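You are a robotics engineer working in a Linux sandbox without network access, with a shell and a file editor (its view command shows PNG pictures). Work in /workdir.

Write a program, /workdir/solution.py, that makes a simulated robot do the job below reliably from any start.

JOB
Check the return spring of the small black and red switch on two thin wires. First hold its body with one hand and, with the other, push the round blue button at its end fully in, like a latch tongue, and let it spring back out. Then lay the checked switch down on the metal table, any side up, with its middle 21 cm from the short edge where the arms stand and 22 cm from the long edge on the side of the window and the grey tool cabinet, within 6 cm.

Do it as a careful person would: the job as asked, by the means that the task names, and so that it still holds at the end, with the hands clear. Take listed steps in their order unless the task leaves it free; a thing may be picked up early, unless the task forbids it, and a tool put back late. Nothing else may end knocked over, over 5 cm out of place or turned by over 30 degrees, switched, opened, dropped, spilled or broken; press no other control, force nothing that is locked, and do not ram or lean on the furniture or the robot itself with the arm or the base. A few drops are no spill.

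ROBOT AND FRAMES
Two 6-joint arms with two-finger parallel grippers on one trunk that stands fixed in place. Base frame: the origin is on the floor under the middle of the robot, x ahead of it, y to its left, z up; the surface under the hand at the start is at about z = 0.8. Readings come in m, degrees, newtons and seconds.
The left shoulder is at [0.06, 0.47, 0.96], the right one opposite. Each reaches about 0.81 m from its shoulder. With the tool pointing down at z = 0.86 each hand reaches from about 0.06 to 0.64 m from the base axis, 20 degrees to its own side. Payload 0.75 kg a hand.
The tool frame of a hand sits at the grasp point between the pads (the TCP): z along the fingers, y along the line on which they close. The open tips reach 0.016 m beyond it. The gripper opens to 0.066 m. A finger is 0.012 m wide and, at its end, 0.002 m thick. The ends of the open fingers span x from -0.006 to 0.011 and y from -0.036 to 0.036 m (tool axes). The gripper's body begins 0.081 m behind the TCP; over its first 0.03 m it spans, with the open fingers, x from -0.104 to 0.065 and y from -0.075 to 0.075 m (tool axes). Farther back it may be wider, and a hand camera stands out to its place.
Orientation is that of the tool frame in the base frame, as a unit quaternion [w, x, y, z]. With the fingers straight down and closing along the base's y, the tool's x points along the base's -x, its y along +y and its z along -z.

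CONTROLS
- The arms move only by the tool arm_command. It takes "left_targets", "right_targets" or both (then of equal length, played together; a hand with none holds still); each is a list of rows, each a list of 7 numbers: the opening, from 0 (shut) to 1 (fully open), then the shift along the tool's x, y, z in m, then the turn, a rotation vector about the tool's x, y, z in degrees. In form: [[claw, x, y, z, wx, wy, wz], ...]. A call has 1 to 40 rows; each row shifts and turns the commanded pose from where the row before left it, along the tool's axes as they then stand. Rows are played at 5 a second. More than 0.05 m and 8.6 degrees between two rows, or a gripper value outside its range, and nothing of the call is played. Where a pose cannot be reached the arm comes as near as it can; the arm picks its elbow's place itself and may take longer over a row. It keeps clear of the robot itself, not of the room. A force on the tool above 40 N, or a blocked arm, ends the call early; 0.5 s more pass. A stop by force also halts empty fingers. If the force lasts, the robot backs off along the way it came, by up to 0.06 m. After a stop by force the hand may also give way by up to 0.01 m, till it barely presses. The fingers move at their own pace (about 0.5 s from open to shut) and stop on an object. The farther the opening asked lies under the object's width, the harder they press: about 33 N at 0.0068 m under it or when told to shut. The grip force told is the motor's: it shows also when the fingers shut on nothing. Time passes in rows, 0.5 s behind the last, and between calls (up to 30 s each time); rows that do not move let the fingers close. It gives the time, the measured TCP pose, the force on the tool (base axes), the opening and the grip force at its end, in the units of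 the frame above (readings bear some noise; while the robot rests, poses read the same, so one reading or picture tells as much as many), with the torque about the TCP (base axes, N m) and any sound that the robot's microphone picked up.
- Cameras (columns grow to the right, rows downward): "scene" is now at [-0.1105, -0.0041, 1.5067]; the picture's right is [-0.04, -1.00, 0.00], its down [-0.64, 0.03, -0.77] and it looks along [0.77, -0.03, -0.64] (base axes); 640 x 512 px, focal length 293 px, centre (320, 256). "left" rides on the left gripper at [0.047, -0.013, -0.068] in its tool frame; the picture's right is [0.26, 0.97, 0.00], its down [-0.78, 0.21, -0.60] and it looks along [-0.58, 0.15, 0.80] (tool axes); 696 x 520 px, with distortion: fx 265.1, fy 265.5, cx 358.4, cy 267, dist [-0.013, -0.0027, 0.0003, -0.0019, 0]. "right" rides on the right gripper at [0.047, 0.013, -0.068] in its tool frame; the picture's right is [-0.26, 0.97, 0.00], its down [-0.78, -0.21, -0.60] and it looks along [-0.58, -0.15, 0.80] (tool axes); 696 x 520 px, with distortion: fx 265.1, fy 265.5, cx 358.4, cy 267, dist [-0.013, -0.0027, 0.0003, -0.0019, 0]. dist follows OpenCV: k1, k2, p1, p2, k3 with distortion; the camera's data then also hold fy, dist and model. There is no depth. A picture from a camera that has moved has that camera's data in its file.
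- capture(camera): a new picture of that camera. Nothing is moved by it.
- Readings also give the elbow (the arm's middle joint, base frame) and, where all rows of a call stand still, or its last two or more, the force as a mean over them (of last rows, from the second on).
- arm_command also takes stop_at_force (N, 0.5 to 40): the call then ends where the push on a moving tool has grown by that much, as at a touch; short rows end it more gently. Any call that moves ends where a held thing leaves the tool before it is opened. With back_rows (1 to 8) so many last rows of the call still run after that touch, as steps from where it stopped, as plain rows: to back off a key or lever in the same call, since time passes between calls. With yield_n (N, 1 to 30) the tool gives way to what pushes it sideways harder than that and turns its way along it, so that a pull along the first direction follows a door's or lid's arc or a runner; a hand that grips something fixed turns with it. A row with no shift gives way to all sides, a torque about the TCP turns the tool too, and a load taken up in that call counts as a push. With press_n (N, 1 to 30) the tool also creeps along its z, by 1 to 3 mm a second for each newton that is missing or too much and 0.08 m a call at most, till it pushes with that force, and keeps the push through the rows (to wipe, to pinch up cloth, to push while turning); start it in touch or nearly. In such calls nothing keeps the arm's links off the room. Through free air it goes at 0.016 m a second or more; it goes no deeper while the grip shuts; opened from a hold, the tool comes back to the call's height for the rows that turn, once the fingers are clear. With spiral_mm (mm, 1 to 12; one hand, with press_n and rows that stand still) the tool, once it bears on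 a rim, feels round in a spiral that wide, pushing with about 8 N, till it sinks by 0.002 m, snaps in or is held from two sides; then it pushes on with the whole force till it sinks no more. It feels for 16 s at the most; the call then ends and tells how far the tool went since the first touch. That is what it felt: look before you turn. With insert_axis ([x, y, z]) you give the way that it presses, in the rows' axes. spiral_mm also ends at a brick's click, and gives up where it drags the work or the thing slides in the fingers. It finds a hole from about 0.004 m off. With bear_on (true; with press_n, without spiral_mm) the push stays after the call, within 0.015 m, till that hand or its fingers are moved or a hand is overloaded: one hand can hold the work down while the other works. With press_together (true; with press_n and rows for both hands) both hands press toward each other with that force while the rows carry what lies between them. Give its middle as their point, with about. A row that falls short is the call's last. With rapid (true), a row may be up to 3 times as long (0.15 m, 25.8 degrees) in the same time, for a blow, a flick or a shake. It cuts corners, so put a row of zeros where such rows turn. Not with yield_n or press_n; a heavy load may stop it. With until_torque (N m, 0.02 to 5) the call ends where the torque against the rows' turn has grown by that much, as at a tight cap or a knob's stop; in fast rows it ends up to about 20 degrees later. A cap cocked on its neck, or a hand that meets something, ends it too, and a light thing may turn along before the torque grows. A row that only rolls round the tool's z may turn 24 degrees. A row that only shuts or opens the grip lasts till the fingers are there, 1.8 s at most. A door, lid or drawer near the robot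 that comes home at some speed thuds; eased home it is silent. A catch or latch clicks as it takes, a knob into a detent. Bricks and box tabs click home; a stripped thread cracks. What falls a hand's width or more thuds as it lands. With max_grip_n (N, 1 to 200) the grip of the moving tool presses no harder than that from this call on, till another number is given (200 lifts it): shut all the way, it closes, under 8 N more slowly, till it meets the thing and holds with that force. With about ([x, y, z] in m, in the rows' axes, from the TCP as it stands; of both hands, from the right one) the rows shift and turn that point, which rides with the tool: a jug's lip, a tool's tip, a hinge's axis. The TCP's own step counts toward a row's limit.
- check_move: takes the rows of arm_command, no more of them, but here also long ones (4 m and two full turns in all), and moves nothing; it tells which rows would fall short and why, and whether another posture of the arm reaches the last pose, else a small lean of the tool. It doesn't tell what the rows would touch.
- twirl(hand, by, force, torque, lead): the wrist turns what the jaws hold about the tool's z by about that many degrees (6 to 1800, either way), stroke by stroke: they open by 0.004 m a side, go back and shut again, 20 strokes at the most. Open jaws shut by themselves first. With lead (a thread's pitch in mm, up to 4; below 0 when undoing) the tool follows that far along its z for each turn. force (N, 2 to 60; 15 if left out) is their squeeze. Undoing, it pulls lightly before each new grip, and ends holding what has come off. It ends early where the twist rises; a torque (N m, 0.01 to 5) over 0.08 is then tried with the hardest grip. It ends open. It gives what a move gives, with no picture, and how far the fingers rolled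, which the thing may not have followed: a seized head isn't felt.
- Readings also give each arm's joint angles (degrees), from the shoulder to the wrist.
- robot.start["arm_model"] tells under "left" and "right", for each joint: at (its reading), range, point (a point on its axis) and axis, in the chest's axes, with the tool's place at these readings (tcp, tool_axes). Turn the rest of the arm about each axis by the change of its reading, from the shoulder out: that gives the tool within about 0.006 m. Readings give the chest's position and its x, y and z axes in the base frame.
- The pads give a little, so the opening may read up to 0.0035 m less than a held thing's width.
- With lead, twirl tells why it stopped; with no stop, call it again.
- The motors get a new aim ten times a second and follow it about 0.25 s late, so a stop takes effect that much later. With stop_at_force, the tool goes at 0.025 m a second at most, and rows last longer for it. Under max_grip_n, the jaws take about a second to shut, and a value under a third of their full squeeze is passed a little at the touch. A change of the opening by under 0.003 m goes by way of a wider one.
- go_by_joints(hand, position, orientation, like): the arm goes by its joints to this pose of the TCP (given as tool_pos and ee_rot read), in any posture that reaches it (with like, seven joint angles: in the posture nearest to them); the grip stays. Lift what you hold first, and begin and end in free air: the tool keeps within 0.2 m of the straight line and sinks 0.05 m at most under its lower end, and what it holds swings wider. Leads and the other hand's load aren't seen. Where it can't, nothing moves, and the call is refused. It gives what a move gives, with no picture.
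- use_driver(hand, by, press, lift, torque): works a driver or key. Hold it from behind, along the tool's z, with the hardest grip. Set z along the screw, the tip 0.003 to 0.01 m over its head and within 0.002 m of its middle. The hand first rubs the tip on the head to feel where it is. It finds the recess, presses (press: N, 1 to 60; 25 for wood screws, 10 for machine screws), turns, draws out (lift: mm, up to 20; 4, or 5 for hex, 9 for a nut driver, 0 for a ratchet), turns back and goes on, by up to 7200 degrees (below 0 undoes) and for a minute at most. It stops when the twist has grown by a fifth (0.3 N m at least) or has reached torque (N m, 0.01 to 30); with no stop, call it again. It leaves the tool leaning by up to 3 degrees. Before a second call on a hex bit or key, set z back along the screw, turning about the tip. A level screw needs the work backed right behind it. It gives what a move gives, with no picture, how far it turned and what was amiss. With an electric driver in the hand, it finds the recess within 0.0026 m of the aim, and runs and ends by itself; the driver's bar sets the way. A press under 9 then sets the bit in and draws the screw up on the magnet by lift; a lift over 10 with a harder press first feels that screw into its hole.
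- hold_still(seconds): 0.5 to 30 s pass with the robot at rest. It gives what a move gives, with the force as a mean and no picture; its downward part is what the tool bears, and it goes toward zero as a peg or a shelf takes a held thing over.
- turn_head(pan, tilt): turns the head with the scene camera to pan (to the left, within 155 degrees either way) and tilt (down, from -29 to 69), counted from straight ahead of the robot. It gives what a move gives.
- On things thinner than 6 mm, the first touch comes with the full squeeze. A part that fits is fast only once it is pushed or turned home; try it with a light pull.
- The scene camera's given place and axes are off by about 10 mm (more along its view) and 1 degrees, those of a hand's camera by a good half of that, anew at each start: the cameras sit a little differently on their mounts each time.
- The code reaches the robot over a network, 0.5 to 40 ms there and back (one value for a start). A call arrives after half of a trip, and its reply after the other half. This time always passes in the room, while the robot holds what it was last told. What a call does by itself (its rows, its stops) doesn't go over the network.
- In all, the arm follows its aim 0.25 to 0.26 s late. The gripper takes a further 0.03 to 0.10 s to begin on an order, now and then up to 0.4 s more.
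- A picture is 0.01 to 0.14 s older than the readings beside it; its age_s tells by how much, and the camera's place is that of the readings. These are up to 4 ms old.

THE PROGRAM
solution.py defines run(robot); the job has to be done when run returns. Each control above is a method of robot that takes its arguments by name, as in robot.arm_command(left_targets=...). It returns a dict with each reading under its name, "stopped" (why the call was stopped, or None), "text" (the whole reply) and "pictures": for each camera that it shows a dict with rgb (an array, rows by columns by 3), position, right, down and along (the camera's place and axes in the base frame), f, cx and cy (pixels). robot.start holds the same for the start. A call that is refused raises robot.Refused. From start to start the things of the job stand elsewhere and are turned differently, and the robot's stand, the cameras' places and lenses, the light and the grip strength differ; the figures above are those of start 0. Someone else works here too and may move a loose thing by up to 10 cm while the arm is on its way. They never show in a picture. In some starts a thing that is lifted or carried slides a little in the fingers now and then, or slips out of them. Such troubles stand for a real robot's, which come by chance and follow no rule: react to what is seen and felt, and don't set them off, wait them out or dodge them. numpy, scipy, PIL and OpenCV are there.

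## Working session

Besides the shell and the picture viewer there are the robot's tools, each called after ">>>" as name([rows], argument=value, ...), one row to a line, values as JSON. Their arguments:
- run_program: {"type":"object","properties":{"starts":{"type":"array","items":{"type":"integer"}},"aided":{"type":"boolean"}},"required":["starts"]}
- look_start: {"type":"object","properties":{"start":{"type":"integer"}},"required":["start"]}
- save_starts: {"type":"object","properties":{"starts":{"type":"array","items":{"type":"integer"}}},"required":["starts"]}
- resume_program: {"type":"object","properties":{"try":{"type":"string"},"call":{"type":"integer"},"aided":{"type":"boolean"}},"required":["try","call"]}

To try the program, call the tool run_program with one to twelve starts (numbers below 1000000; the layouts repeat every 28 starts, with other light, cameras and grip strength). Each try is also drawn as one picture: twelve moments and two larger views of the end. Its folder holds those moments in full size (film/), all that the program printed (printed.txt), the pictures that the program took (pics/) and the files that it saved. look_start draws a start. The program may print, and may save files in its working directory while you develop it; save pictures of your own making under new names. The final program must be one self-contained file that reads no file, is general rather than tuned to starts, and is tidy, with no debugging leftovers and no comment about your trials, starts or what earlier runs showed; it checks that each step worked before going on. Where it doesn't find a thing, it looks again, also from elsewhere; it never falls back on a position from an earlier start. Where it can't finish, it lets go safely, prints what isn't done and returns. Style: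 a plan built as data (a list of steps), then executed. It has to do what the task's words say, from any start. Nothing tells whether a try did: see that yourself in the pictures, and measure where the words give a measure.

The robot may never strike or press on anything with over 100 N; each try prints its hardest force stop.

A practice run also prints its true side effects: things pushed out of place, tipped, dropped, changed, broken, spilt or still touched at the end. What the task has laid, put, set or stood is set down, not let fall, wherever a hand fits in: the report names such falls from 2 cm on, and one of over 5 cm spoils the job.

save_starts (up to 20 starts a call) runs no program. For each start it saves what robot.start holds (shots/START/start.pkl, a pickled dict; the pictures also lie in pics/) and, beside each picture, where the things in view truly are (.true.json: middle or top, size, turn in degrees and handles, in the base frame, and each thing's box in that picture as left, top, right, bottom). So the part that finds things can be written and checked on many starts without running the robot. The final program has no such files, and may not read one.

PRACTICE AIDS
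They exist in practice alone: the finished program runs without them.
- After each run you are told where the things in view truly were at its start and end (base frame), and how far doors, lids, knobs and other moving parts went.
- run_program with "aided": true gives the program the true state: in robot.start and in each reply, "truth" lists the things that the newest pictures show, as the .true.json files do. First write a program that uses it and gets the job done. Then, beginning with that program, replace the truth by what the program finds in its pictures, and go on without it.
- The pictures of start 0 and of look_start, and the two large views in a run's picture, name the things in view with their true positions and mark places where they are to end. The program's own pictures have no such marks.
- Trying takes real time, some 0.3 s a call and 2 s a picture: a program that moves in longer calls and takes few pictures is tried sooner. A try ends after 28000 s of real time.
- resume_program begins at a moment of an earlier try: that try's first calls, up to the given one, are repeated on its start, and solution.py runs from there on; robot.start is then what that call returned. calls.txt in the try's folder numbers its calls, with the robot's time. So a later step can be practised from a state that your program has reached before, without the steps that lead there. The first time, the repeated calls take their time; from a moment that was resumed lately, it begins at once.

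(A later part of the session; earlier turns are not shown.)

```bash
cd /workdir && cat dev/p3_arm.py dev/p4_plan.py
```

```text
# ---------------------------------------------------------------- the arms

class Trouble(Exception):
    """A step did not work out; the job can be taken up again."""


class Stall(Trouble):
    """Something holds an arm back."""


class Arm:
    """One arm. Its joints are soft and have friction, so each is aimed a lead ahead of its goal."""

    SAG = np.array([0.0, -1.7, -0.5, 0.0, 0.0, 0.0])
    FRICTION = np.array([0.1, 1.2, 0.4, 0.15, 0.3, 0.1])
    LEAD_RANGE = np.array([0.3, 1.2, 1.2, 0.6, 0.8, 0.5])
    FULL_OPENING = 0.066

    def __init__(self, rig, name):
        self.rig, self.name = rig, name
        model = rig.reading["arm_model"][name]
        shoulder, elbow, wrist = np.array(model["point"])[[1, 3, 5]]
        self.shoulder = shoulder + rig.reading["chest position"]
        links = [elbow - shoulder, wrist - elbow, model["tcp"] - wrist]
        self.upper, self.fore, self.hand = np.linalg.norm(links, axis=1)
        self.crank = np.degrees(np.arccos(unit(elbow - shoulder)[2])) * np.sign(
            np.cross(Z, elbow - shoulder) @ model["axis"][1]) - model["at"][1]
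        self.limits = np.delete(model["range"], 2, axis=0)
        self.leads = {way: self.SAG + way * self.FRICTION for way in (-1, 1)}
        self.aim = self.joints(self.pose) + self.SAG
        self.claw = 1.0
        self.mount = None

    @property
    def pose(self):
        reading = self.rig.reading
        return Pose(reading[self.name + "_tool_pos"],
                    Rotation.from_quat(np.roll(reading[self.name + "_ee_rot"], -1)).as_matrix())

    @property
    def opening(self):
        return self.rig.reading[self.name + "_opening"]

    @property
    def holding(self):
        return self.claw == 0 and self.opening > 0.015

    def wrist(self, pose):
        return pose.outer(-self.hand * Z) - self.shoulder

    def joints(self, pose):
        """Joint angles for a tool pose, with the elbow up and the wrist bent forward."""
        wrist = self.wrist(pose)
        span = min(np.linalg.norm(wrist), self.upper + self.fore - 1e-5)
        difference = self.upper ** 2 - self.fore ** 2
        at_shoulder = np.degrees(np.arccos((span ** 2 + difference) / (2 * self.upper * span)))
        at_wrist = np.degrees(np.arccos((span ** 2 - difference) / (2 * self.fore * span)))
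        heading = np.degrees(np.arctan2(wrist[1], wrist[0]))
        slope = np.degrees(np.arctan2(np.hypot(*wrist[:2]), wrist[2]))
        R = (turn(Z, heading) @ turn(Y, slope + at_wrist)).T @ pose.R
        roll, bend, spin = np.degrees([np.arctan2(R[1, 2], R[0, 2]), np.arccos(np.clip(R[2, 2], -1, 1)),
                                       np.arctan2(R[2, 1], -R[2, 0])])
        return np.array([heading, slope - at_shoulder - self.crank, at_shoulder + at_wrist + self.crank,
                         roll, bend, spin])

    def tool(self, joints):
        heading, shoulder, elbow, roll, bend, spin = joints
        upper = turn(Z, heading) @ turn(Y, shoulder + self.crank)
        fore = turn(Z, heading) @ turn(Y, shoulder + elbow)
        R = fore @ turn(Z, roll) @ turn(Y, bend) @ turn(Z, spin)
        return Pose(self.shoulder + self.upper * upper[:, 2] + self.fore * fore[:, 2] + self.hand * R[:, 2], R)

    def spin(self, pose):
        """How far the hand is turned about the vertical at a pose, with whole turns counted."""
        joints = self.joints(pose)
        return joints[0] - joints[5]

    def strain(self, pose):
        """0 for an easy pose, more near the arm's limits or the table, infinite beyond them."""
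        spare_reach = self.upper + self.fore - np.linalg.norm(self.wrist(pose)) - 0.003
        spare_height = pose.outer(HAND_CORNERS)[:, 2].min() - TABLE_Z - 0.014
        if min(spare_reach, spare_height) < 0:
            return np.inf
        joints = self.joints(pose)
        spare = np.minimum(joints - self.limits[:, 0], self.limits[:, 1] - joints) - [3, 1, 3, 3, 3, 4]
        shares = np.r_[spare_reach / 0.03, spare_height / 0.02, spare / [10, 5, 5, 10, 10, 20], (joints[4] - 15) / 15]
        return np.inf if shares.min() < 0 else float(np.sum(np.maximum(1 - shares, 0) ** 2))

    def play(self, aims, rests=0, **options):
        """Send joint aims as rows of tool steps, one row each unless the step is too long for one."""
        rows, last = [], self.tool(self.aim)
        for pose in map(self.tool, aims):
            count = int(max(last.distance(pose) / 0.048, last.angle(pose) / 8.4)) + 1
            twist = last.turn_to(pose) / count
            for done in range(count):
                shift = (pose.p - last.p) @ last.R @ turn(twist, done) / count
                rows.append([self.claw, *map(float, shift), *map(float, twist)])
            last = pose
        rows += [[self.claw, 0, 0, 0, 0, 0, 0]] * rests
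        for first in range(0, len(rows), 40):
            reply = self.rig.call("arm_command", **{self.name + "_targets": rows[first:first + 40]}, **options)
            if reply["stopped"]:
                self.aim = self.joints(self.pose)
                return reply["stopped"]
        self.aim = aims[-1] if len(aims) else self.aim
        return None

    def between(self, start, goal, count):
        """Poses up to the goal, along a straight line of the tool point, with the wrist turning evenly."""
        places = np.linspace(start.p, goal.p, count + 1)
        joints = np.linspace(self.joints(start), self.joints(goal), count + 1)
        return [Pose(p, self.tool(angles).R) for p, angles in zip(places[1:], joints[1:])]

    def path(self, goals, speed):
        """Joint angles, five a second, through the goals."""
        path, start = [], self.pose
        for goal in goals:
            widest_turn = np.abs(self.joints(goal) - self.joints(start)).max()
            count = int(max(start.distance(goal) / (0.2 * speed), widest_turn / 7)) + 1
            path += map(self.joints, self.between(start, goal, count))
            start = goal
        return path

    def lead(self, path):
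        """The aims that draw the joints along a path, and the way that each joint turns last."""
        at, aim, ways, aims = self.joints(self.pose), self.aim, np.zeros(6), []
        for joints in path:
            moving = np.abs(joints - at) > 0.06
            ways = np.where(moving, np.sign(joints - at), ways)
            aim = np.where(moving, joints + np.where(ways > 0, self.leads[1], self.leads[-1]), aim)
            at = np.where(moving, joints, at)
            aims.append(aim)
        return aims, ways

    def learn_leads(self, ways):
        for way, leads in self.leads.items():
            usual = self.SAG + way * self.FRICTION
            needed = np.clip(self.aim - self.joints(self.pose), usual - self.LEAD_RANGE, usual + self.LEAD_RANGE)
            leads += 0.8 * (needed - leads) * (ways == way)

    def move(self, *goals, speed=0.12, free=True):
        """Go through the goals. At long reach friction alone can stop the arm: go on while it makes headway."""
        held, path, stalls = self.holding, self.path(goals, speed), 0
        for _ in range(12):
            start, (aims, ways) = self.pose, self.lead(path)
            stopped = self.play(aims, rests=1)
            if held and not self.holding:
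                raise Trouble("the switch slipped out of the fingers")
            if not stopped:
                self.learn_leads(ways * free)
                return
            stalls += self.pose.distance(start) < 0.008
            if stalls > (0 if held else 2):
                break
            passed = np.abs(path - self.joints(self.pose)).sum(1).argmin()
            path = self.path(map(self.tool, path[:passed:-3][::-1] or path[-1:]), speed / 2)
        raise Stall(f"the {self.name} arm is held back")

    def settle(self, goal, tolerance):
        """Correct the tool's place until it reads within the tolerance of the goal."""
        for _ in range(4):
            if self.pose.distance(goal) <= tolerance:
                break
            self.move(goal, speed=0.05)

    def press(self, shift):
        """Move the aim slowly on by a shift, so that the tool presses on whatever holds it back."""
        start = self.tool(self.aim)
        count = int(np.linalg.norm(shift) / 0.004) + 1
        return self.play([self.joints(pose) for pose in self.between(start, start.shifted(shift), count)], rests=1)

    def swing(self, goal):
        """Go by the joints through free air. This also tells exactly where the arm is aimed."""
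        quaternion = np.roll(Rotation.from_matrix(goal.R).as_quat(), 1)
        mirror = -1 if self.name == "left" else 1
        like = np.insert(self.joints(goal) * [mirror, 1, 1, mirror, 1, mirror], 2, 0)
        try:
            reply = self.rig.call("go_by_joints", hand=self.name, position=goal.p.tolist(),
                                  orientation=quaternion.tolist(), like=like.tolist())
            self.aim = self.joints(self.pose if reply["stopped"] else goal)
        except self.rig.robot.Refused:
            pass
        if self.pose.distance(goal) > 0.05:
            self.move(goal)

    def set_opening(self, opening, rests=1):
        self.claw = float(np.clip(opening / self.FULL_OPENING, 0, 1))
        self.play([], rests=rests)

    def look(self):
        view = View(self.rig.picture(self.name), self.mount)
        hide_fingers(view, self.pose, self.opening)
        return view


class Rig:
    """The robot with its newest readings."""

    def __init__(self, robot):
        self.robot, self.reading = robot, dict(robot.start)
        self.arms = [Arm(self, "left"), Arm(self, "right")]

    def call(self, control, **arguments):
        reply = getattr(self.robot, control)(**arguments)
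        self.reading.update(reply)
        return reply

    def picture(self, camera):
        return self.call("capture", camera=camera)["pictures"][camera]

    def heard(self, sound):
        return sound in self.reading["text"]

    def other(self, arm):
        return self.arms[1 - self.arms.index(arm)]


# ---------------------------------------------------------------- choosing grasps and poses

# A grasp: its cost, the arm, and the tool's pose in the switch's frame before (grip) and after (hold) it shuts.
Grasp = namedtuple("Grasp", "cost arm grip hold")
# What to do with a grasp: where to hold the switch for the check (or None), where to lay it,
# and whether that is its final place.
Errand = namedtuple("Errand", "cost grasp check rest final")

CARRY_HEIGHT = 0.035
HOVER = 0.055
STAND_OFF = 0.04


def lying(point, yaw):
    return Pose([point[0], point[1], AXIS_Z], turn(Z, yaw))


def backed(tool, distance):
    return tool.shifted(-distance * tool.R[:, 2])


def hovering(tool, distance=HOVER):
    """The tool drawn off a grasp, halfway between straight up and straight back."""
    return tool.shifted(distance * unit(Z - tool.R[:, 2]))


def button_face(switch):
    """The button's face, with z pointing into the switch and x downward."""
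    return Pose(switch.outer(BUTTON_FACE), axes_along(-switch.R[:, 0], -Z))


def pushing_tool(face, gap):
    """The tool with its shut fingertips a gap before the middle of the button."""
    return Pose(face.outer(-FINGERTIP - gap * Z), face.R)


def watching_tool(face, arm):
    """The tool a little above and beside the button, where its shut fingers hide none of it."""
    return pushing_tool(face, STAND_OFF).shifted(face.R @ [-0.025, -0.05 * np.sign(arm.shoulder[1]), 0])


def grip_pose(flip, lean, roll, skew):
    """The tool on the switch's body. It leans toward the wires; with flip its camera is on the button's side."""
    R = turn(Z, skew) @ turn(X, roll) @ turn(Y, -lean) @ turn(Z, 180 * flip) @ FINGERS_DOWN
    grip = Pose(BODY - R @ PINCH, R)
    tips = grip.outer(FINGERTIP + list(product((-0.005, 0.005), (-0.035, 0.035), (0,))))
    return grip.shifted(Z * max(0, TABLE_Z + 0.005 - AXIS_Z - tips[:, 2].min()))


def squared(grip):
    """The tool's pose in the switch's frame once the pads have centred the switch and turned it square."""
    switch = grip.inverse()
    x, y = unit(switch.R[:, 0] * [1, 0, 1]), Y * np.sign(switch.R[1, 1])
    return Pose(switch.p * [1, 0, 1], np.column_stack([x, y, np.cross(x, y)])).inverse()


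def room_to_push(hold):
    """The gap between the corners of the hand that holds and the hand that pushes."""
    pusher = pushing_tool(button_face(Pose(np.zeros(3), np.eye(3))), -BUTTON_TRAVEL)
    return np.linalg.norm(hold.outer(HAND_CORNERS) - pusher.outer(HAND_CORNERS)[:, None], axis=2).min()


def grip_choices(leans, rolls, skews):
    choices = []
    for flip, lean, roll, skew in product((0, 1), leans, rolls, skews):
        grip = grip_pose(flip, lean, roll, skew)
        camera_dip = max(0, -grip.R[2, 0] - 0.3)
        cost = (lean / 60) ** 2 + (roll / 15) ** 2 + (skew / 20) ** 2 + (camera_dip / 0.4) ** 2
        choices.append(Grasp(cost, None, grip, squared(grip)))
    return choices


FIRM_GRIPS = [choice._replace(cost=choice.cost + 10 * max(0, 0.05 - choice.hold.R[0, 2]) ** 2)
              for choice in grip_choices(range(-10, 41, 5), range(-10, 11, 5), [0])
              if room_to_push(choice.hold) > 0.055]
ANY_GRIPS = grip_choices(range(-52, 53, 4), range(-20, 21, 5), range(-30, 31, 10))


def by_cost(things):
    return sorted(things, key=lambda thing: thing.cost)


def cheapest(poses, cost):
    costs = [cost(pose) for pose in poses]
    return min(costs), poses[int(np.argmin(costs))]


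def grasps(arms, switch, choices):
    """The grasps of a lying switch that the arms can make, cheapest first."""
    found = []
    for arm, choice in product(arms, choices):
        tool = switch @ choice.grip
        cost = choice.cost + arm.strain(tool)
        if cost < np.inf:
            cost += 0.5 * (arm.strain(hovering(tool)) + arm.strain(tool.shifted(0.01 * Z)))
        if cost < np.inf:
            found.append(choice._replace(cost=cost, arm=arm))
    return by_cost(found)


def best_errand(errands):
    return next((errand for errand in by_cost(errands) if errand.cost < np.inf), None)


def holding_tool(arm, switch, hold):
    """The tool that holds the switch at a pose; if the arm can't do that, the switch is tipped as little as it must."""
    bottom = switch.outer(PART_POINTS)[:, 2].min()
    for angle in sorted(range(-90, 91, 5), key=abs):
        tipped = Pose(switch.p, switch.R @ turn(Y, angle))
        tool = tipped.shifted(Z * (bottom - tipped.outer(PART_POINTS)[:, 2].min())) @ hold
        if arm.strain(tool) < np.inf:
            return tool
    raise Trouble(f"the {arm.name} arm cannot bring the switch there")


class Wires:
    """What is known of the switch's wires.

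    Where they run along or under the switch they can be caught at its side, which leaves less of them free.
    So there are odds for each exit at which they may come free of it, and for each length that they may reach.
    """

    EXITS = np.array([WIRE_END - 0.012 * X] + [part + side * Y for part in (BODY, COLLAR) for side in (-0.015, 0.015)])
    REACHES = WIRE_LENGTH + np.arange(-0.04, 0.031, 0.005)

    def __init__(self, outlet):
        self.outlet, self.odds = outlet, 0
        self.last_bearing, self.exit_bearings = 0, None

    def inward(self, switch):
        return unit((self.outlet - switch.p) * [1, 1, 0])

    def bearing(self, switch, turned):
        """The outlet's direction from the switch's button end, with whole turns counted, after it has turned so far."""
        return nearest_angle(direction(switch.inner(self.outlet)), self.last_bearing - turned)

    def spans(self, switch):
        return np.linalg.norm(switch.outer(self.EXITS) - self.outlet, axis=1)

    def shortfalls(self, switch):
        return (np.abs(self.EXITS[:, 0] - WIRE_END[0]) + self.spans(switch))[:, None] - self.REACHES

    def note(self, switch, turned=0, taut=False):
        """Learn from where the switch has got to, and from whether the wires hold it back there."""
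        shortfalls = self.shortfalls(switch)
        misfits = shortfalls if taut else np.maximum(shortfalls, 0)
        odds = self.odds * (0.05 + np.exp(-(misfits / 0.012) ** 2))
        self.odds, self.last_bearing = odds / odds.sum(), self.bearing(switch, turned)

    def note_lying(self, switch):
        """The wires may be caught wherever they pass the switch, above all if they run right under its length."""
        bearing, spans = self.bearing(switch, 0), self.spans(switch)
        passed = (spans < spans[0] - 0.015) & (self.EXITS[:, 1] * switch.inner(self.outlet)[1] > 0)
        chances = np.r_[1, np.where(passed[1:], 0.25, 0.005)]
        chances[-2:] += 2 * np.exp(-(nearest_angle(bearing, 0) / 12) ** 2)
        odds = np.outer(chances, stats.norm.pdf(self.REACHES, WIRE_LENGTH, 0.015))
        self.odds = self.odds + 0.03 * odds / odds.sum()
        if self.exit_bearings is None:
            self.exit_bearings = nearest_angle(direction(self.EXITS.T), bearing)
        self.note(switch)

    def strain(self, switch):
        return 2 * np.sum(self.odds * (1 + self.shortfalls(switch) / self.REACHES) ** 6)

    def winding(self, switch, turned):
        """Turning the wires' exit away from the outlet, and on past that, winds them round the switch."""
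        half_turns = (self.bearing(switch, turned) - self.exit_bearings) / 180
        return self.odds.sum(1) @ np.minimum(1.3 * half_turns ** 2 + half_turns ** 8, 5)

    def feelers(self, switch):
        """Poses that lead out to this one in short steps, from as far as the wires surely reach."""
        worst = self.shortfalls(switch)[self.odds > 0.005].max()
        shortfalls = np.arange(0, np.clip(worst, 0.001, 0.07), 0.015)
        return [switch.shifted(shortfall * self.inward(switch)) for shortfall in shortfalls[::-1]]


class Planner:
    """Weighs grasps and poses by the strain that they put on the arms and the wires."""

    def __init__(self, rig, table):
        self.rig, self.table, self.place = rig, table, table.spot(*PLACE)
        self.wires = Wires(table.spot(*WIRE_OUTLET))
        self.tried_rests = []
        self.holders = [arm for arm in rig.arms
                        if np.linalg.norm(self.place - arm.shoulder) < arm.upper + arm.fore + 0.08]

    def check_poses(self, pusher):
        """Poses low over the table with the button raised toward the hand that pushes, each with its cost."""
        poses = {}
        for along, across, yaw, pitch in product((0.19, 0.22, 0.25), (0.23, 0.27, 0.31, 0.35),
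                                                 (90, 110, 130), (22, 32, 42)):
            pose = Pose(self.table.spot(along, across) + CARRY_HEIGHT * Z,
                        turn(Z, np.sign(pusher.shoulder[1]) * yaw) @ turn(Y, -pitch))
            face = button_face(pose)
            poses[pose] = (self.wires.strain(pose) + ((pitch - 32) / 60) ** 2 + ((along - 0.2) / 0.08) ** 2
                           + 3 * pusher.strain(pushing_tool(face, -0.025)) + pusher.strain(watching_tool(face, pusher)))
        return poses

    def final_rests(self):
        """Headings of the switch at its place, each with its cost; one that has been tried in vain costs more."""
        poses = [lying(self.place, yaw) for yaw in range(0, 360, 15)]
        return {pose: self.wires.strain(pose) + sum(4 * max(0, 1 - pose.angle(rest) / 60) for rest in self.tried_rests)
                for pose in poses}

    def handy_rests(self):
        """Poses between the outlet and the robot from which a hand can take the switch firmly, each with its cost."""
        poses = {}
        for bearing, out, yaw in product((170, 185, 200), (0.085, 0.12), range(5, 360, 15)):
            pose = lying(self.wires.outlet + out * turn(Z, bearing)[:, 0], yaw)
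            poses[pose] = self.wires.strain(pose) + min(choice.cost + 2 * arm.strain(pose @ choice.grip)
                                                        for arm, choice in product(self.holders, FIRM_GRIPS))
        return poses

    def best_move(self, grasp, tool, poses):
        """Which of the poses (each with its cost) the grasp, begun at a tool pose, serves best, and at what cost."""
        arm, start = grasp.arm, grasp.arm.spin(tool)

        def cost(pose):
            strain = poses[pose] + 2 * arm.strain(pose @ grasp.hold)
            if strain == np.inf:
                return strain
            turned = arm.spin(pose @ grasp.hold) - start
            return strain + (turned / 250) ** 2 + self.wires.winding(pose, turned)

        return cheapest(list(poses), cost)

    def check_errand(self, switch):
        """A firm grasp in which the switch can be checked and then laid at its place, or None."""
        errands, rests = [], self.final_rests()
        for arm in self.holders:
            checks = self.check_poses(self.rig.other(arm))
            for grasp in grasps([arm], switch, FIRM_GRIPS)[:40]:
                check_cost, check = self.best_move(grasp, switch @ grasp.grip, checks)
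                rest_cost, rest = self.best_move(grasp, switch @ grasp.grip, rests)
                errands.append(Errand(grasp.cost + check_cost + rest_cost, grasp, check, rest, True))
        return best_errand(errands)

    def move_errand(self, switch, final):
        """Any grasp that brings the switch to its place (final) or to where it is handier, or None."""
        errands, rests = [], self.final_rests() if final else self.handy_rests()
        for grasp in grasps(self.rig.arms, switch, ANY_GRIPS)[:100]:
            cost, rest = self.best_move(grasp, switch @ grasp.grip, rests)
            errands.append(Errand(grasp.cost + cost, grasp, None, rest, final))
        return best_errand(errands)

    def errand(self, switch, checked):
        """What to do next with the lying switch, or None if no hand reaches it."""
        self.wires.note_lying(switch)
        direct = self.move_errand(switch, final=True) if checked else self.check_errand(switch)
        return direct or self.move_errand(switch, final=False)

    def nearest_rest(self, arm, hold, checked):
        """Where to set the held switch down at once: off the outlet, and off its place till it is checked."""
        switch = arm.pose @ hold.inverse()

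        def cost(pose):
            amiss = [0.06 - np.linalg.norm(pose.p - self.wires.outlet),
                     0 if checked else PLACE_TOLERANCE + 0.02 - np.linalg.norm(pose.p - self.place)]
            return (min(arm.strain(pose @ hold), 5) + self.wires.strain(pose) + (pose.distance(switch) / 0.05) ** 2
                    + np.sum(np.maximum(amiss, 0) / 0.01))

        shifts = np.linspace(-0.06, 0.06, 13)
        return cheapest([lying(switch.p + [x, y, 0], switch.yaw) for x, y in product(shifts, shifts)], cost)[1]
```

```bash
cd /workdir && cat dev/p5_job.py; cat dev/hooks.py; cat build.sh st.sh lg.sh
```

```text
# ---------------------------------------------------------------- the job

class Job:
    """What is known and done so far, and the actions that the steps of the plan are made of."""

    HEAD_POSES = [(0, 48), (12, 55), (-12, 42)]
    CLEAR_Z = TABLE_Z + 0.16

    def __init__(self, robot):
        self.rig = Rig(robot)
        self.head_mount = self.table = self.planner = None
        self.sighting = self.errand = self.hold = self.lying_z = None
        self.calibrated = self.checked = self.laid = self.confirmed = False
        self.lookouts = deque([partial(self.head_view, *pose) for pose in self.HEAD_POSES]
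                              + [partial(self.hand_view, arm) for arm in self.rig.arms])

    @property
    def holder(self):
        return self.errand.grasp.arm

    @property
    def held(self):
        return self.errand is not None and self.errand.final and self.holder.holding

    # Moving an empty hand

    def rise(self, arm):
        if arm.pose.p[2] < self.CLEAR_Z - 0.03:
            away = hovering(arm.pose)
            arm.move(away, away.shifted(Z * max(0, self.CLEAR_Z - away.p[2])))

    def park(self, arm):
        spot = Pose(arm.shoulder * [1, 1.06, 1] + [0.24, 0, 0.09], FINGERS_DOWN)
        if arm.pose.distance(spot) > 0.05:
            self.rise(arm)
            arm.swing(spot)

    def go_to(self, arm, goal):
        if not arm.pose.near(goal, 0.10, 45):
            self.rise(arm)
            away = backed(goal, 0.02)
            arm.swing(away.shifted(Z * max(0, self.CLEAR_Z - away.p[2])))
        arm.move(goal)

    def go_over_table(self, arm, along, height, lean=0):
        self.park(self.rig.other(arm))
        spot = self.table.spot(along, self.table.width / 2) + 0.1 * arm.shoulder * Y + height * Z
        self.go_to(arm, Pose(spot, turn(Y, lean) @ FINGERS_DOWN))

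    # Looking

    def head_view(self, pan, tilt):
        for arm in self.rig.arms:
            self.park(arm)
        if not np.allclose(self.rig.reading["head pan, tilt"], [pan, tilt], atol=1):
            self.rig.call("turn_head", pan=pan, tilt=tilt)
            self.rig.call("hold_still", seconds=0.5)
        return View(self.rig.picture("scene"), self.head_mount)

    def hand_view(self, arm):
        self.go_over_table(arm, 0.14, 0.24, -20)
        return arm.look()

    def survey(self):
        for pose in self.HEAD_POSES:
            table = find_table(self.head_view(*pose))
            if table:
                self.table, self.planner = table, Planner(self.rig, table)
                return
        raise Trouble("the table's edges were not found")

    def calibrate(self):
        """Find how the cameras really sit, from how they see the open fingers over the table."""
        head_errors = []
        for arm in self.rig.arms:
            arm.set_opening(arm.FULL_OPENING)
            for along, lean in ((0.13, 0), (0.10, 10), (0.16, -10)):
                self.go_over_table(arm, along, 0.093, lean)
                arm.mount = find_mount(View(self.rig.picture(arm.name)), arm.pose, arm.opening)
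                if arm.mount:
                    break
            else:
                raise Trouble(f"the {arm.name} camera does not show the fingers clearly")
            head_errors.append(find_head_error(View(self.rig.picture("scene")), arm.pose, arm.opening))
        head_errors = [error for error in head_errors if error is not None]
        if head_errors:
            self.head_mount = Pose(np.zeros(3), turn(np.mean(head_errors, axis=0), 1))
        self.survey()
        self.calibrated = True

    def locate(self):
        """Where the switch lies, looking from one place after another until it is found."""
        for _ in range(len(self.lookouts)):
            self.sighting = find_switch(self.lookouts[0](), self.table.spot(*WIRE_OUTLET), 0.24)
            if self.sighting:
                return lying(self.sighting.pose.p, self.sighting.pose.yaw)
            self.lookouts.rotate(-1)
        raise Trouble("the switch was not found")

    def see_switch(self, arm, expected):
        """Where the hand's camera sees the switch lie. Its height partly makes up for the arm's reading error."""
        self.sighting = find_switch(arm.look(), expected.p, 0.13, self.sighting)
        if self.sighting is None:
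            self.lookouts.rotate(-1)
            raise Trouble("the switch is not where it was seen")
        seen = self.sighting.pose
        return lying(seen.p, seen.yaw).shifted(0.6 * np.clip(seen.p[2] - AXIS_Z, -0.008, 0.012) * Z)

    def see_hold(self):
        """Where the held switch is now; it may have slid or swivelled between the pads."""
        view = self.holder.look()
        self.check_hold()
        self.hold = find_hold(view, self.holder.pose, self.hold) or self.hold
        return self.holder.pose @ self.hold.inverse()

    def see_button(self, pusher, expected, spread):
        """The button's face and how deep it seems to sit; if it doesn't show, look again from farther back."""
        for _ in range(3):
            view = pusher.look()
            self.check_hold()
            face = find_button(view, expected, spread)
            if face:
                return face, button_depth(view, face)
            pusher.move(backed(pusher.pose, 0.015), speed=0.05)
            spread = 20
        raise Trouble("the blue button was not found")

    # Taking, carrying and setting down

    def choose(self, switch):
        errand = self.planner.errand(switch, self.checked)
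        if errand is None:
            self.lookouts.rotate(-1)
            raise Trouble("no hand can reach the switch")
        return errand

    def straddle(self):
        """Bring a hand's open fingers round the switch's body, following the switch if it has moved."""
        switch = self.locate()
        self.errand = self.choose(switch)
        for _ in range(6):
            arm, grip = self.holder, self.errand.grasp.grip
            self.park(self.rig.other(arm))
            self.go_to(arm, hovering(switch @ grip))
            seen = self.see_switch(arm, switch)
            if seen.near(switch, 0.012, 10):
                switch = seen
                arm.move(hovering(switch @ grip, 0.7 * HOVER), switch @ grip, speed=0.05)
                seen = self.see_switch(arm, switch)
                if seen.near(switch, 0.012, 12):
                    arm.settle(seen @ grip, 0.003)
                    if arm.pose.distance(seen @ grip) < 0.008:
                        return seen
                arm.move(hovering(arm.pose))
            if not seen.near(switch, 0.03, 20) or arm.strain(seen @ grip) == np.inf:
                self.errand = self.choose(seen)
            switch = seen
        raise Trouble("the fingers could not be set round the switch")

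    def pick(self):
        switch = self.straddle()
        self.holder.set_opening(0, rests=3)
        self.hold, self.lying_z = squared(switch.inverse() @ self.holder.pose), switch.p[2]
        least, most = (0.029, 0.042) if self.errand.check else (0.022, 0.055)
        if not least < self.holder.opening < most:
            self.holder.set_opening(self.holder.FULL_OPENING)
            raise Trouble("the fingers did not close squarely on the switch")

    def check_hold(self):
        if not self.holder.holding:
            raise Trouble("the switch slipped out of the fingers")

    def sweep(self, switch):
        """Move the switch to a pose, low but clear of the table. Tells by how much its wires hold it back."""
        arm, wires = self.holder, self.planner.wires
        goal = holding_tool(arm, switch, self.hold)
        wanted = goal @ self.hold.inverse()
        outline = np.vstack([self.hold.inner(PART_POINTS), HAND_CORNERS])
        lifted = arm.pose.shifted(Z * max(0, goal.p[2] - arm.pose.p[2]))
        way = [pose.shifted(Z * max(0, TABLE_Z + 0.02 - pose.outer(outline)[:, 2].min()))
               for pose in arm.between(lifted, goal, 4)[:-1]]
        with suppress(Stall):
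            arm.move(lifted, *way, goal, speed=0.06)
        seen = self.see_hold()
        lag = (seen.p - wanted.p) @ wires.inward(switch)
        taut = lag > 0.011 or not seen.near(wanted, 0.025, 12)
        wires.note(seen, arm.spin(arm.pose) - arm.spin(lifted), taut)
        return taut * np.clip(lag, 0.005, 0.025)

    def carry(self, switch):
        """Feel a way out to a pose, giving way if the wires hold the switch back. Tells the pose it has got to."""
        *feelers, goal = self.planner.wires.feelers(switch)
        for switch in [pose for pose in feelers if self.holder.strain(pose @ self.hold) < np.inf] + [goal]:
            lag = self.sweep(switch)
            if lag:
                break
        for _ in range(2):
            if lag:
                switch = switch.shifted(lag * self.planner.wires.inward(switch))
                lag = self.sweep(switch)
        if lag:
            raise Stall("the wires hold the switch back")
        return switch

    def lower(self, rest):
        """Lower the switch till the table bears it, and only then let go."""
        arm = self.holder
        goal = holding_tool(arm, rest, self.hold).shifted((self.lying_z - AXIS_Z) * Z)
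        for depth in (0.004, 0.008, 0.012):
            with suppress(Stall):
                arm.move(goal.shifted(-depth * Z), speed=0.04, free=False)
            if arm.pose.p[2] < goal.p[2] + depth - 0.002:
                arm.set_opening(arm.FULL_OPENING, rests=2)
                self.rise(arm)
                return
        raise Stall("the switch does not come down on the table")

    def set_down(self, rest, height=CARRY_HEIGHT):
        self.lower(self.carry(rest.shifted(height * Z)).shifted(-height * Z))

    def take_hold(self):
        """Grip the switch's body; if it lies too awkwardly for that, first bring it to a better spot."""
        for _ in range(3):
            self.pick()
            if self.errand.final:
                return
            self.set_down(self.errand.rest)
        raise Trouble("the switch could not be brought to where a hand can hold it firmly")

    # Checking the spring

    def aim(self, pusher, face):
        """Bring the shut fingertips close before the middle of the button."""
        for gap, spread in [(0.025, 1)] + [(0.011, 1)] * 4:
            pusher.settle(pushing_tool(face, gap), 0.0015)
            face, _ = self.see_button(pusher, face, spread)
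            tip = face.inner(pusher.pose.outer(FINGERTIP))
            if np.hypot(*tip[:2]) < 0.003 and tip[2] > -0.014:
                return face
        raise Trouble("the fingertips could not be set before the button")

    def push_home(self, pusher, face, braced):
        """Push until the button has clicked and then sinks no more. Tells whether it did.

        Braced, the holding hand leans against the fingertips: friction can stop an outstretched arm too early.
        """
        inward, steps_past_click, relaxed = face.R[:, 2], 0, self.holder.aim
        pusher.move(pushing_tool(face, 0), speed=0.02, free=False)
        clicked = self.rig.heard("click")
        for _ in range(10):
            before = (pusher.pose.p - self.holder.pose.p) @ inward
            stopped = self.holder.press(-0.005 * inward) if braced else pusher.press(0.005 * inward)
            self.check_hold()
            sunk = (pusher.pose.p - self.holder.pose.p) @ inward - before
            steps_past_click += clicked
            clicked = clicked or self.rig.heard("click")
            if stopped or steps_past_click >= 2 and sunk < 0.0007:
                break
        if braced:
            self.holder.press(self.holder.tool(relaxed).p - self.holder.tool(self.holder.aim).p)
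        return steps_past_click >= 2

    def check_spring(self):
        """Push the button fully in with the other hand, draw back, and see that it has come out again."""
        pusher = self.rig.other(self.holder)
        pusher.set_opening(0)
        self.carry(self.errand.check)
        face = button_face(self.holder.pose @ self.hold.inverse())
        try:
            self.go_to(pusher, watching_tool(face, pusher))
            for braced in (False, True, False):
                face, _ = self.see_button(pusher, face, 10)
                if pusher.strain(pushing_tool(face, 0)) == np.inf:
                    raise Trouble("the switch sits askew in the fingers")
                pusher.settle(watching_tool(face, pusher), 0.006)
                face, depth_before = self.see_button(pusher, face, 5)
                face = self.aim(pusher, face)
                pushed = self.push_home(pusher, face, braced)
                pusher.move(pushing_tool(face, 0.02), watching_tool(face, pusher), speed=0.05, free=False)
                face, depth_after = self.see_button(pusher, face, 0.5)
                if pushed and depth_after - depth_before < 0.6 * BUTTON_TRAVEL:
                    self.checked = True
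                    return
            raise Trouble("the button did not spring back" if pushed else "the button did not go fully in")
        finally:
            self.park(pusher)
            pusher.set_opening(pusher.FULL_OPENING)

    # Finishing

    def lay_down(self):
        """Set the switch down at its place, or as near to it as the wires allow in this grasp."""
        _, rest = self.planner.best_move(self.errand.grasp, self.holder.pose, self.planner.final_rests())
        self.planner.tried_rests.append(rest)
        try:
            self.set_down(rest)
        except Stall:
            self.let_go()
        self.laid = True

    def confirm(self):
        """See that the switch lies at its place and stays there; its springy wires may shift it once it is let go."""
        switch = self.locate()
        before = self.lookouts[0]()
        self.rig.call("hold_still", seconds=4)
        still = lies_still(before, self.lookouts[0](), switch.p)
        miss = np.linalg.norm(self.table.edge_distances(switch.p) - PLACE)
        self.laid = still and miss < 0.7 * PLACE_TOLERANCE
        if not self.laid:
            raise Trouble(f"the switch lies {100 * miss:.0f} cm from its place" if still else "the switch still moves")
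        for arm in self.rig.arms:
            self.park(arm)
        self.confirmed = True

    def let_go(self):
        """Set the switch down if it is held, open both hands and take them clear."""
        troubles = suppress(Trouble, self.rig.robot.Refused)
        for arm in sorted(self.rig.arms, key=lambda arm: arm.holding):
            if arm.holding:
                with troubles:
                    self.set_down(self.planner.nearest_rest(arm, self.hold, self.checked), 0.02)
            if arm.holding:
                with troubles:
                    switch = self.see_hold()
                    self.lower(lying(switch.p, switch.yaw))
            with troubles:
                arm.set_opening(arm.FULL_OPENING, rests=2)
                self.park(arm)


# ---------------------------------------------------------------- the plan

Step = namedtuple("Step", "what act done")

PLAN = [
    Step("find the table", Job.survey, lambda job: job.table is not None),
    Step("calibrate the cameras", Job.calibrate, lambda job: job.calibrated),
    Step("hold the switch's body", Job.take_hold, lambda job: job.held or job.laid),
    Step("push the blue button in and let it spring back", Job.check_spring, lambda job: job.checked),
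    Step("lay the switch at its place", Job.lay_down, lambda job: job.laid),
    Step("see it lie there with the hands clear", Job.confirm, lambda job: job.confirmed),
]
ATTEMPTS = 10


def run(robot):
    """Carry out the plan; after any trouble, let go and take up the steps that are still open."""
    job = Job(robot)
    for _ in range(ATTEMPTS):
        try:
            for step in PLAN:
                if not step.done(job):
                    step.act(job)
        except (Trouble, robot.Refused) as trouble:
            print(f"Could not {step.what}: {trouble}.")
            job.let_go()
        else:
            print("Done: the button went fully in and sprang back, and the switch lies at its place.")
            return
    print("Not done: " + "; ".join(step.what for step in PLAN if not step.done(job)) + ".")


# ================= development hooks =================
import pickle as _pk, traceback as _tb, time as _time
np.set_printoptions(precision=1, suppress=True, linewidth=220)
_L = open('log.txt', 'w'); _S = {'truth': {}, 'n': 0, 'rec': []}
def _log(*a): print(*a, file=_L, flush=True)
def _fmt(p): return f"{1000*p.p} yaw {p.yaw:.0f} pitch {np.degrees(np.arcsin(p.R[2,0])):.0f} roll {np.degrees(np.arctan2(p.R[2,1],p.R[2,2])):.0f}"
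_call = Rig.call
def _c(self, control, **a):
    r = _call(self, control, **a); _S['n'] += 1
    T = {t['name']: t for t in r.get('truth', [])}; _S['truth'] = T
    h = a.get('hand') or ('left' if 'left_targets' in a else 'right' if 'right_targets' in a else None)
    o = f"{_S['n']:3d} {r.get('t','')} {control[:7]} {h or a.get('camera','')}"
    if h: o += f" n{len(a.get(h+'_targets',[]))} {1000*np.array(r[h+'_tool_pos'])} F{np.round(r[h+'_contact_force'])} o{1000*r[h+'_opening']:.1f}"
    if h and _S.get('both'):
        g = 'left' if h == 'right' else 'right'; o += f" | {1000*np.array(r[g+'_tool_pos'])} F{np.round(r[g+'_contact_force'])} o{1000*r[g+'_opening']:.1f}"
    if r.get('stopped'): o += " STOP " + r['stopped'].replace('stopped in ', '').replace('the force on the tool passed its limit at ', '').split('(the read')[0][:70]
    o += ''.join(' ' + l for l in r['text'].split('\n') if 'sound' in l or 'heard' in l)
    t = T.get('panel push button'); b = T.get('blue button')
    if t: o += f" T{[int(round(1000*x)) for x in t['centre']]} {t['yaw']:.0f} {t['tilt']}"
    if b: o += f" B{b['now']}"
    _log(o); return r
Rig.call = _c
_V = View.__init__
def _v(self, picture, mount=None): _V(self, picture, mount); self.n = _S['n']
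View.__init__ = _v
def _plain(x):
    if isinstance(x, Pose): return ('pose', x.p, x.R)
    if isinstance(x, View): return ('view', x.n, cv2.imencode('.png', np.uint8(x.rgb))[1], x.camera.p, x.camera.R, x.focal, x.centre, x.dist, cv2.imencode('.png', np.uint8(x.usable))[1])
    if isinstance(x, Sighting): return ('sight', x.score, x.pose.p, x.pose.R)
    if isinstance(x, Table): return None
    return x
def _wrap(name, show, keep=False):
    f = globals()[name]
    def g(*a, **k):
        t0 = _time.time(); r = f(*a, **k)
        _log('    #', name, 'None' if r is None else show(r, *a), f'({_time.time()-t0:.1f}s)')
        if keep: _S['rec'].append((name, [_plain(x) for x in a], _plain(r), _S['truth']))
        return r
    globals()[name] = g
def _odds(W): return ''.join(str(min(9, int(10 * o + .5))) for o in W.odds.sum(1)) + f'L{1000 * W.odds.sum(0) @ W.REACHES:.0f}'
def _desc(e, sw, P):
    if e is None: return 'NONE'
    W = P.wires; g = e.grasp
    def b(p): return f'{W.bearing(p, g.arm.spin(p @ g.hold) - g.arm.spin(sw @ g.grip)):.0f}/{W.strain(p):.1f}'
    g = e.grasp; flip = int(g.grip.R[1, 1] < 0); a = Rotation.from_matrix(g.grip.R @ FINGERS_DOWN @ turn(Z, 180 * flip)).as_euler('ZXY', degrees=True)
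    ps = [p for p in (sw, e.check, e.rest) if p]
    o = ('check' if e.check else 'place' if e.final else 'fetch') + '_errand ' + _odds(W) + f" {g.arm.name} f{flip} l{-a[2]:.0f} r{a[1]:.0f} s{a[0]:.0f} c{g.cost:.1f}/{e.cost:.1f} b " + '>'.join(map(b, ps))
    return o + (f" check {_fmt(e.check)}" if e.check else '') + f" rest {_fmt(e.rest)}"
_er = Planner.errand
def _er2(self, sw, checked):
    e = _er(self, sw, checked); _log('    #', _desc(e, sw, self)); return e
Planner.errand = _er2
def _btn(r, view, exp, *a):
    b = _S['truth'].get('blue button')
    return f"{1000*r.p} moved {1000*exp.inner(r.p)} turned {exp.turn_to(r)}" + (f" true {1000*r.inner(b['handles'][0])} {np.degrees(np.array(b['axis'])@r.R)[:2]}" if b else '')
_wrap('find_table', lambda r, *a: f"{_fmt(r.corner)} w {r.width:.3f}", True)
_wrap('find_mount', lambda r, *a: f"{1000*r.p} {Rotation.from_matrix(r.R).as_rotvec(degrees=True)}", True)
_wrap('find_head_error', lambda r, *a: f"{r}", True)
_wrap('find_switch', lambda r, *a: f"{r.score:.2f} {_fmt(r.pose)}", True)
_wrap('find_button', _btn, True)
_wrap('button_depth', lambda r, *a: f'{1000*r:.1f}')
def _step(name):
    f = getattr(Job, name)
    def g(self, *a, **k):
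        _log('==', name); _S['both'] = name in ('push_home',); return f(self, *a, **k)
    setattr(Job, name, g)
for _n in ('pick', 'push_home', 'aim', 'set_down', 'carry', 'lower', 'lay_down', 'let_go', 'confirm', 'check_spring'):
    if hasattr(Job, _n): _step(_n)
def _hld(r, view, tool, hold):
    t = _S['truth'].get('panel push button'); a, b = tool @ hold.inverse(), tool @ r.inverse()
    return f"moved {1000*a.inner(b.p)} swivel {a.turn_to(b)[1]:.0f} now {_fmt(b)}" + (f" true {1000*np.array(t['centre'])} tilt {t['tilt']}" if t else '')
_wrap('find_hold', _hld, True)
_sw = Job.sweep
def _sw2(self, sw):
    r = _sw(self, sw); W = self.planner.wires; s = self.holder.pose @ self.hold.inverse()
    _log(f'    # sweep {1000*r:.0f} lag {1000*(s.p-sw.p)@W.inward(sw):.0f} to {_fmt(sw)} len {np.round(1000*(W.shortfalls(s)[:,0]+W.REACHES[0]))} b{W.last_bearing:.0f} {_odds(W)}'); return r
Job.sweep = _sw2
_mv = Arm.move
def _m(self, *goals, **k):
    r = _mv(self, *goals, **k); _log('      err', 1000 * (self.pose.p - goals[-1].p), f'{self.pose.angle(goals[-1]):.1f}', 'lead', self.aim - self.joints(self.pose)); return r
Arm.move = _m
_print = print
def print(*a, **k):
    _print(*a, **k)
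    if 'file' not in k: _log('PRINT', *a)
_run = run
def run(robot):
    try: _run(robot)
    except Exception: _log(_tb.format_exc()); print(_tb.format_exc()[-300:])
    _pk.dump(_S['rec'], open('rec.pkl', 'wb'))
#!/bin/bash
cd /workdir; cat dev/p1_geom.py dev/p2_vision.py dev/p3_arm.py dev/p4_plan.py dev/p5_job.py > solution.py
[ "$1" = final ] || cat dev/hooks.py >> solution.py
python3 -m py_compile solution.py
#!/bin/bash
# brief per-run digest
for d in /workdir/runs/$1*; do echo "--- $(basename $d)"; python3 - $d <<'P'
import sys,re
L=[re.sub(r' +',' ',l.strip()) for l in open(sys.argv[1]+'/log.txt')]
o=[];mx=0
for l in L:
    if '_errand' in l and 'None' not in l: o.append('\n  '+re.sub(r' (check|rest) \[.*','',l[2:]).replace('_errand',''))
    elif 'find_switch' in l: m=re.search(r'find_switch (\S+) \[([^\]]*)\]',l); o.append(f"{m[1]}(z{float(m[2].split()[2])-817:+.0f})" if m else 'NONE')
    elif 'button_depth' in l and abs(float(l.split()[2]))<5: o.append('d'+l.split()[2])
    elif 'find_hold' in l: m=re.search(r'moved \[([^\]]*)\] swivel (\S+)',l); o.append('H(%.0f,%.0f,%s)'%(float(m[1].split()[0]),float(m[1].split()[2]),m[2]) if m else 'HNONE')
    elif l.startswith('# sweep'): o[-1]+=('TAUT' if l.split()[2]!='0' else 'l')+l.split()[4]
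    elif l=='== lay_down': o.append('LAY')
    elif 'find_button None' in l: o.append('BNONE')
    elif 'find_mount None' in l or 'head_error None' in l or 'table None' in l: o.append(l.split()[1]+'NONE')
    elif l=='== push_home': o.append('PUSH')
    elif 'STOP' in l: o.append('STOP@'+l.split()[0]+':'+('LEFT' if 'left the' in l else l.split('STOP')[1].split('(')[1][0]))
    elif 'heard' in l: o.append('<'+re.search(r'heard: (\S+)',l)[1]+'@'+l.split()[0]+'>')
    elif l.startswith('PRINT C'): o.append('TROUBLE')
    m=re.search(r' F\[([^\]]*)\]',l)
    if m: mx=max(mx,sum(float(x)**2 for x in m[1].split())**.5)
print(' '.join(o),f'Fmax {mx:.0f}')
P
done
#!/bin/bash
# lg.sh RUN [from-regex] [to-regex]
sed -n "/${2:-== pick}/,/${3:-zzzz}/p" /workdir/runs/$1/log.txt | sed 's/  */ /g; s/\. / /g; s/arm_com //; s/\[ /[/g; s/ \]/]/g; s/\.\]/]/g' | grep -v " capture " | cut -c1-${W:-170}
```

```bash
cd /workdir && cat dev/t_b2.py dev/t_rec.py dev/ed.py; cd dev && python3 t_b2.py 016_start115:58,76 016_start143:59,77; ls ../v | head
```

```text
from t_rec import *
ims=[]
for spec in sys.argv[1:]:
    run,ns=spec.split(':'); ns=list(map(int,ns.split(',')))
    for a,r,T in recs(run,'find_button'):
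        if a[0].n in ns: ims.append(close(a[0],(r or a[1]).p,f'{run} {a[0].n}',380,0.035))
sheet(ims,4)
import sys; sys.path.insert(0,'/workdir/dev')
from t_scene import *
def un(x):
    if isinstance(x,tuple) and x and isinstance(x[0],str):
        if x[0]=='pose': return Pose(x[1],x[2])
        if x[0]=='sight': return Sighting(x[1],Pose(x[2],x[3]))
        if x[0]=='view':
            v=View.__new__(View); v.n=x[1]; v.rgb=cv2.imdecode(x[2],1).astype(np.float32); v.camera=Pose(x[3],x[4]); v.focal,v.centre,v.dist=x[5:8]; v.usable=cv2.imdecode(x[8],0).astype(np.float32); return v
    return x
def recs(run,name):
    return [([un(x) for x in a],un(r),T) for n,a,r,T in pickle.load(open(f'/workdir/runs/{run}/rec.pkl','rb')) if n==name]
def small(v,k=.5,text=''):
    im=cv2.resize((255*(v.rgb/255)**.8).astype('uint8'),(int(696*k),int(520*k)),interpolation=cv2.INTER_AREA); cv2.putText(im,text,(2,14),0,.5,(255,255,0)); return im
def shares(view,pose,size=240,half=0.06):
    p=Patch(view,pose.p,0.0005); a=np.arange(-p.half,p.half+1)*p.grain
    rgb,seen=view.sample(p.camera.outer(level_grid(a,a,p.range).swapaxes(0,1))); k,r,b=colour_shares(rgb,seen)
    im=(255*np.stack([1-k-b,1-k-r-b,1-k-r],-1).clip(0,1)).astype('uint8'); im[~seen]=(120,120,0); l=p.draw(pose)
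    im[(l!=np.roll(l,1,0))|(l!=np.roll(l,1,1))]=(0,255,0); k=p.half-int(half/p.grain); return cv2.resize(im[k:-k,k:-k],(size,size))
def close(view,p,text,size=400,half=0.08):
    c=Pose(view.camera.p,axes_along(p-view.camera.p,view.camera.R[:,0])); a=np.linspace(-half,half,size)
    rgb,_=view.sample(c.outer(level_grid(a,a,np.linalg.norm(p-view.camera.p)).swapaxes(0,1))); im=(255*(rgb/255)**.55).astype('uint8'); cv2.putText(im,text,(2,14),0,.5,(255,255,0)); return im
def sub(f,a,b,n=1):
    f='/workdir/dev/'+{1:'p1_geom',2:'p2_vision',3:'p3_arm',4:'p4_plan',5:'p5_job'}.get(f,f)+'.py'
    s=open(f).read(); assert s.count(a)>=1,(f,a); open(f,'w').write(s.replace(a,b) if n==0 else s.replace(a,b,n))
def between(n,a,b,new):
    f='/workdir/dev/'+{1:'p1_geom',2:'p2_vision',3:'p3_arm',4:'p4_plan',5:'p5_job'}[n]+'.py'; s=open(f).read(); i=s.index(a); j=s.index(b,i) if b else len(s); open(f,'w').write(s[:i]+new+s[j:])
a.png
crops.png
sc0.png
sc1.png
sc2.png
```

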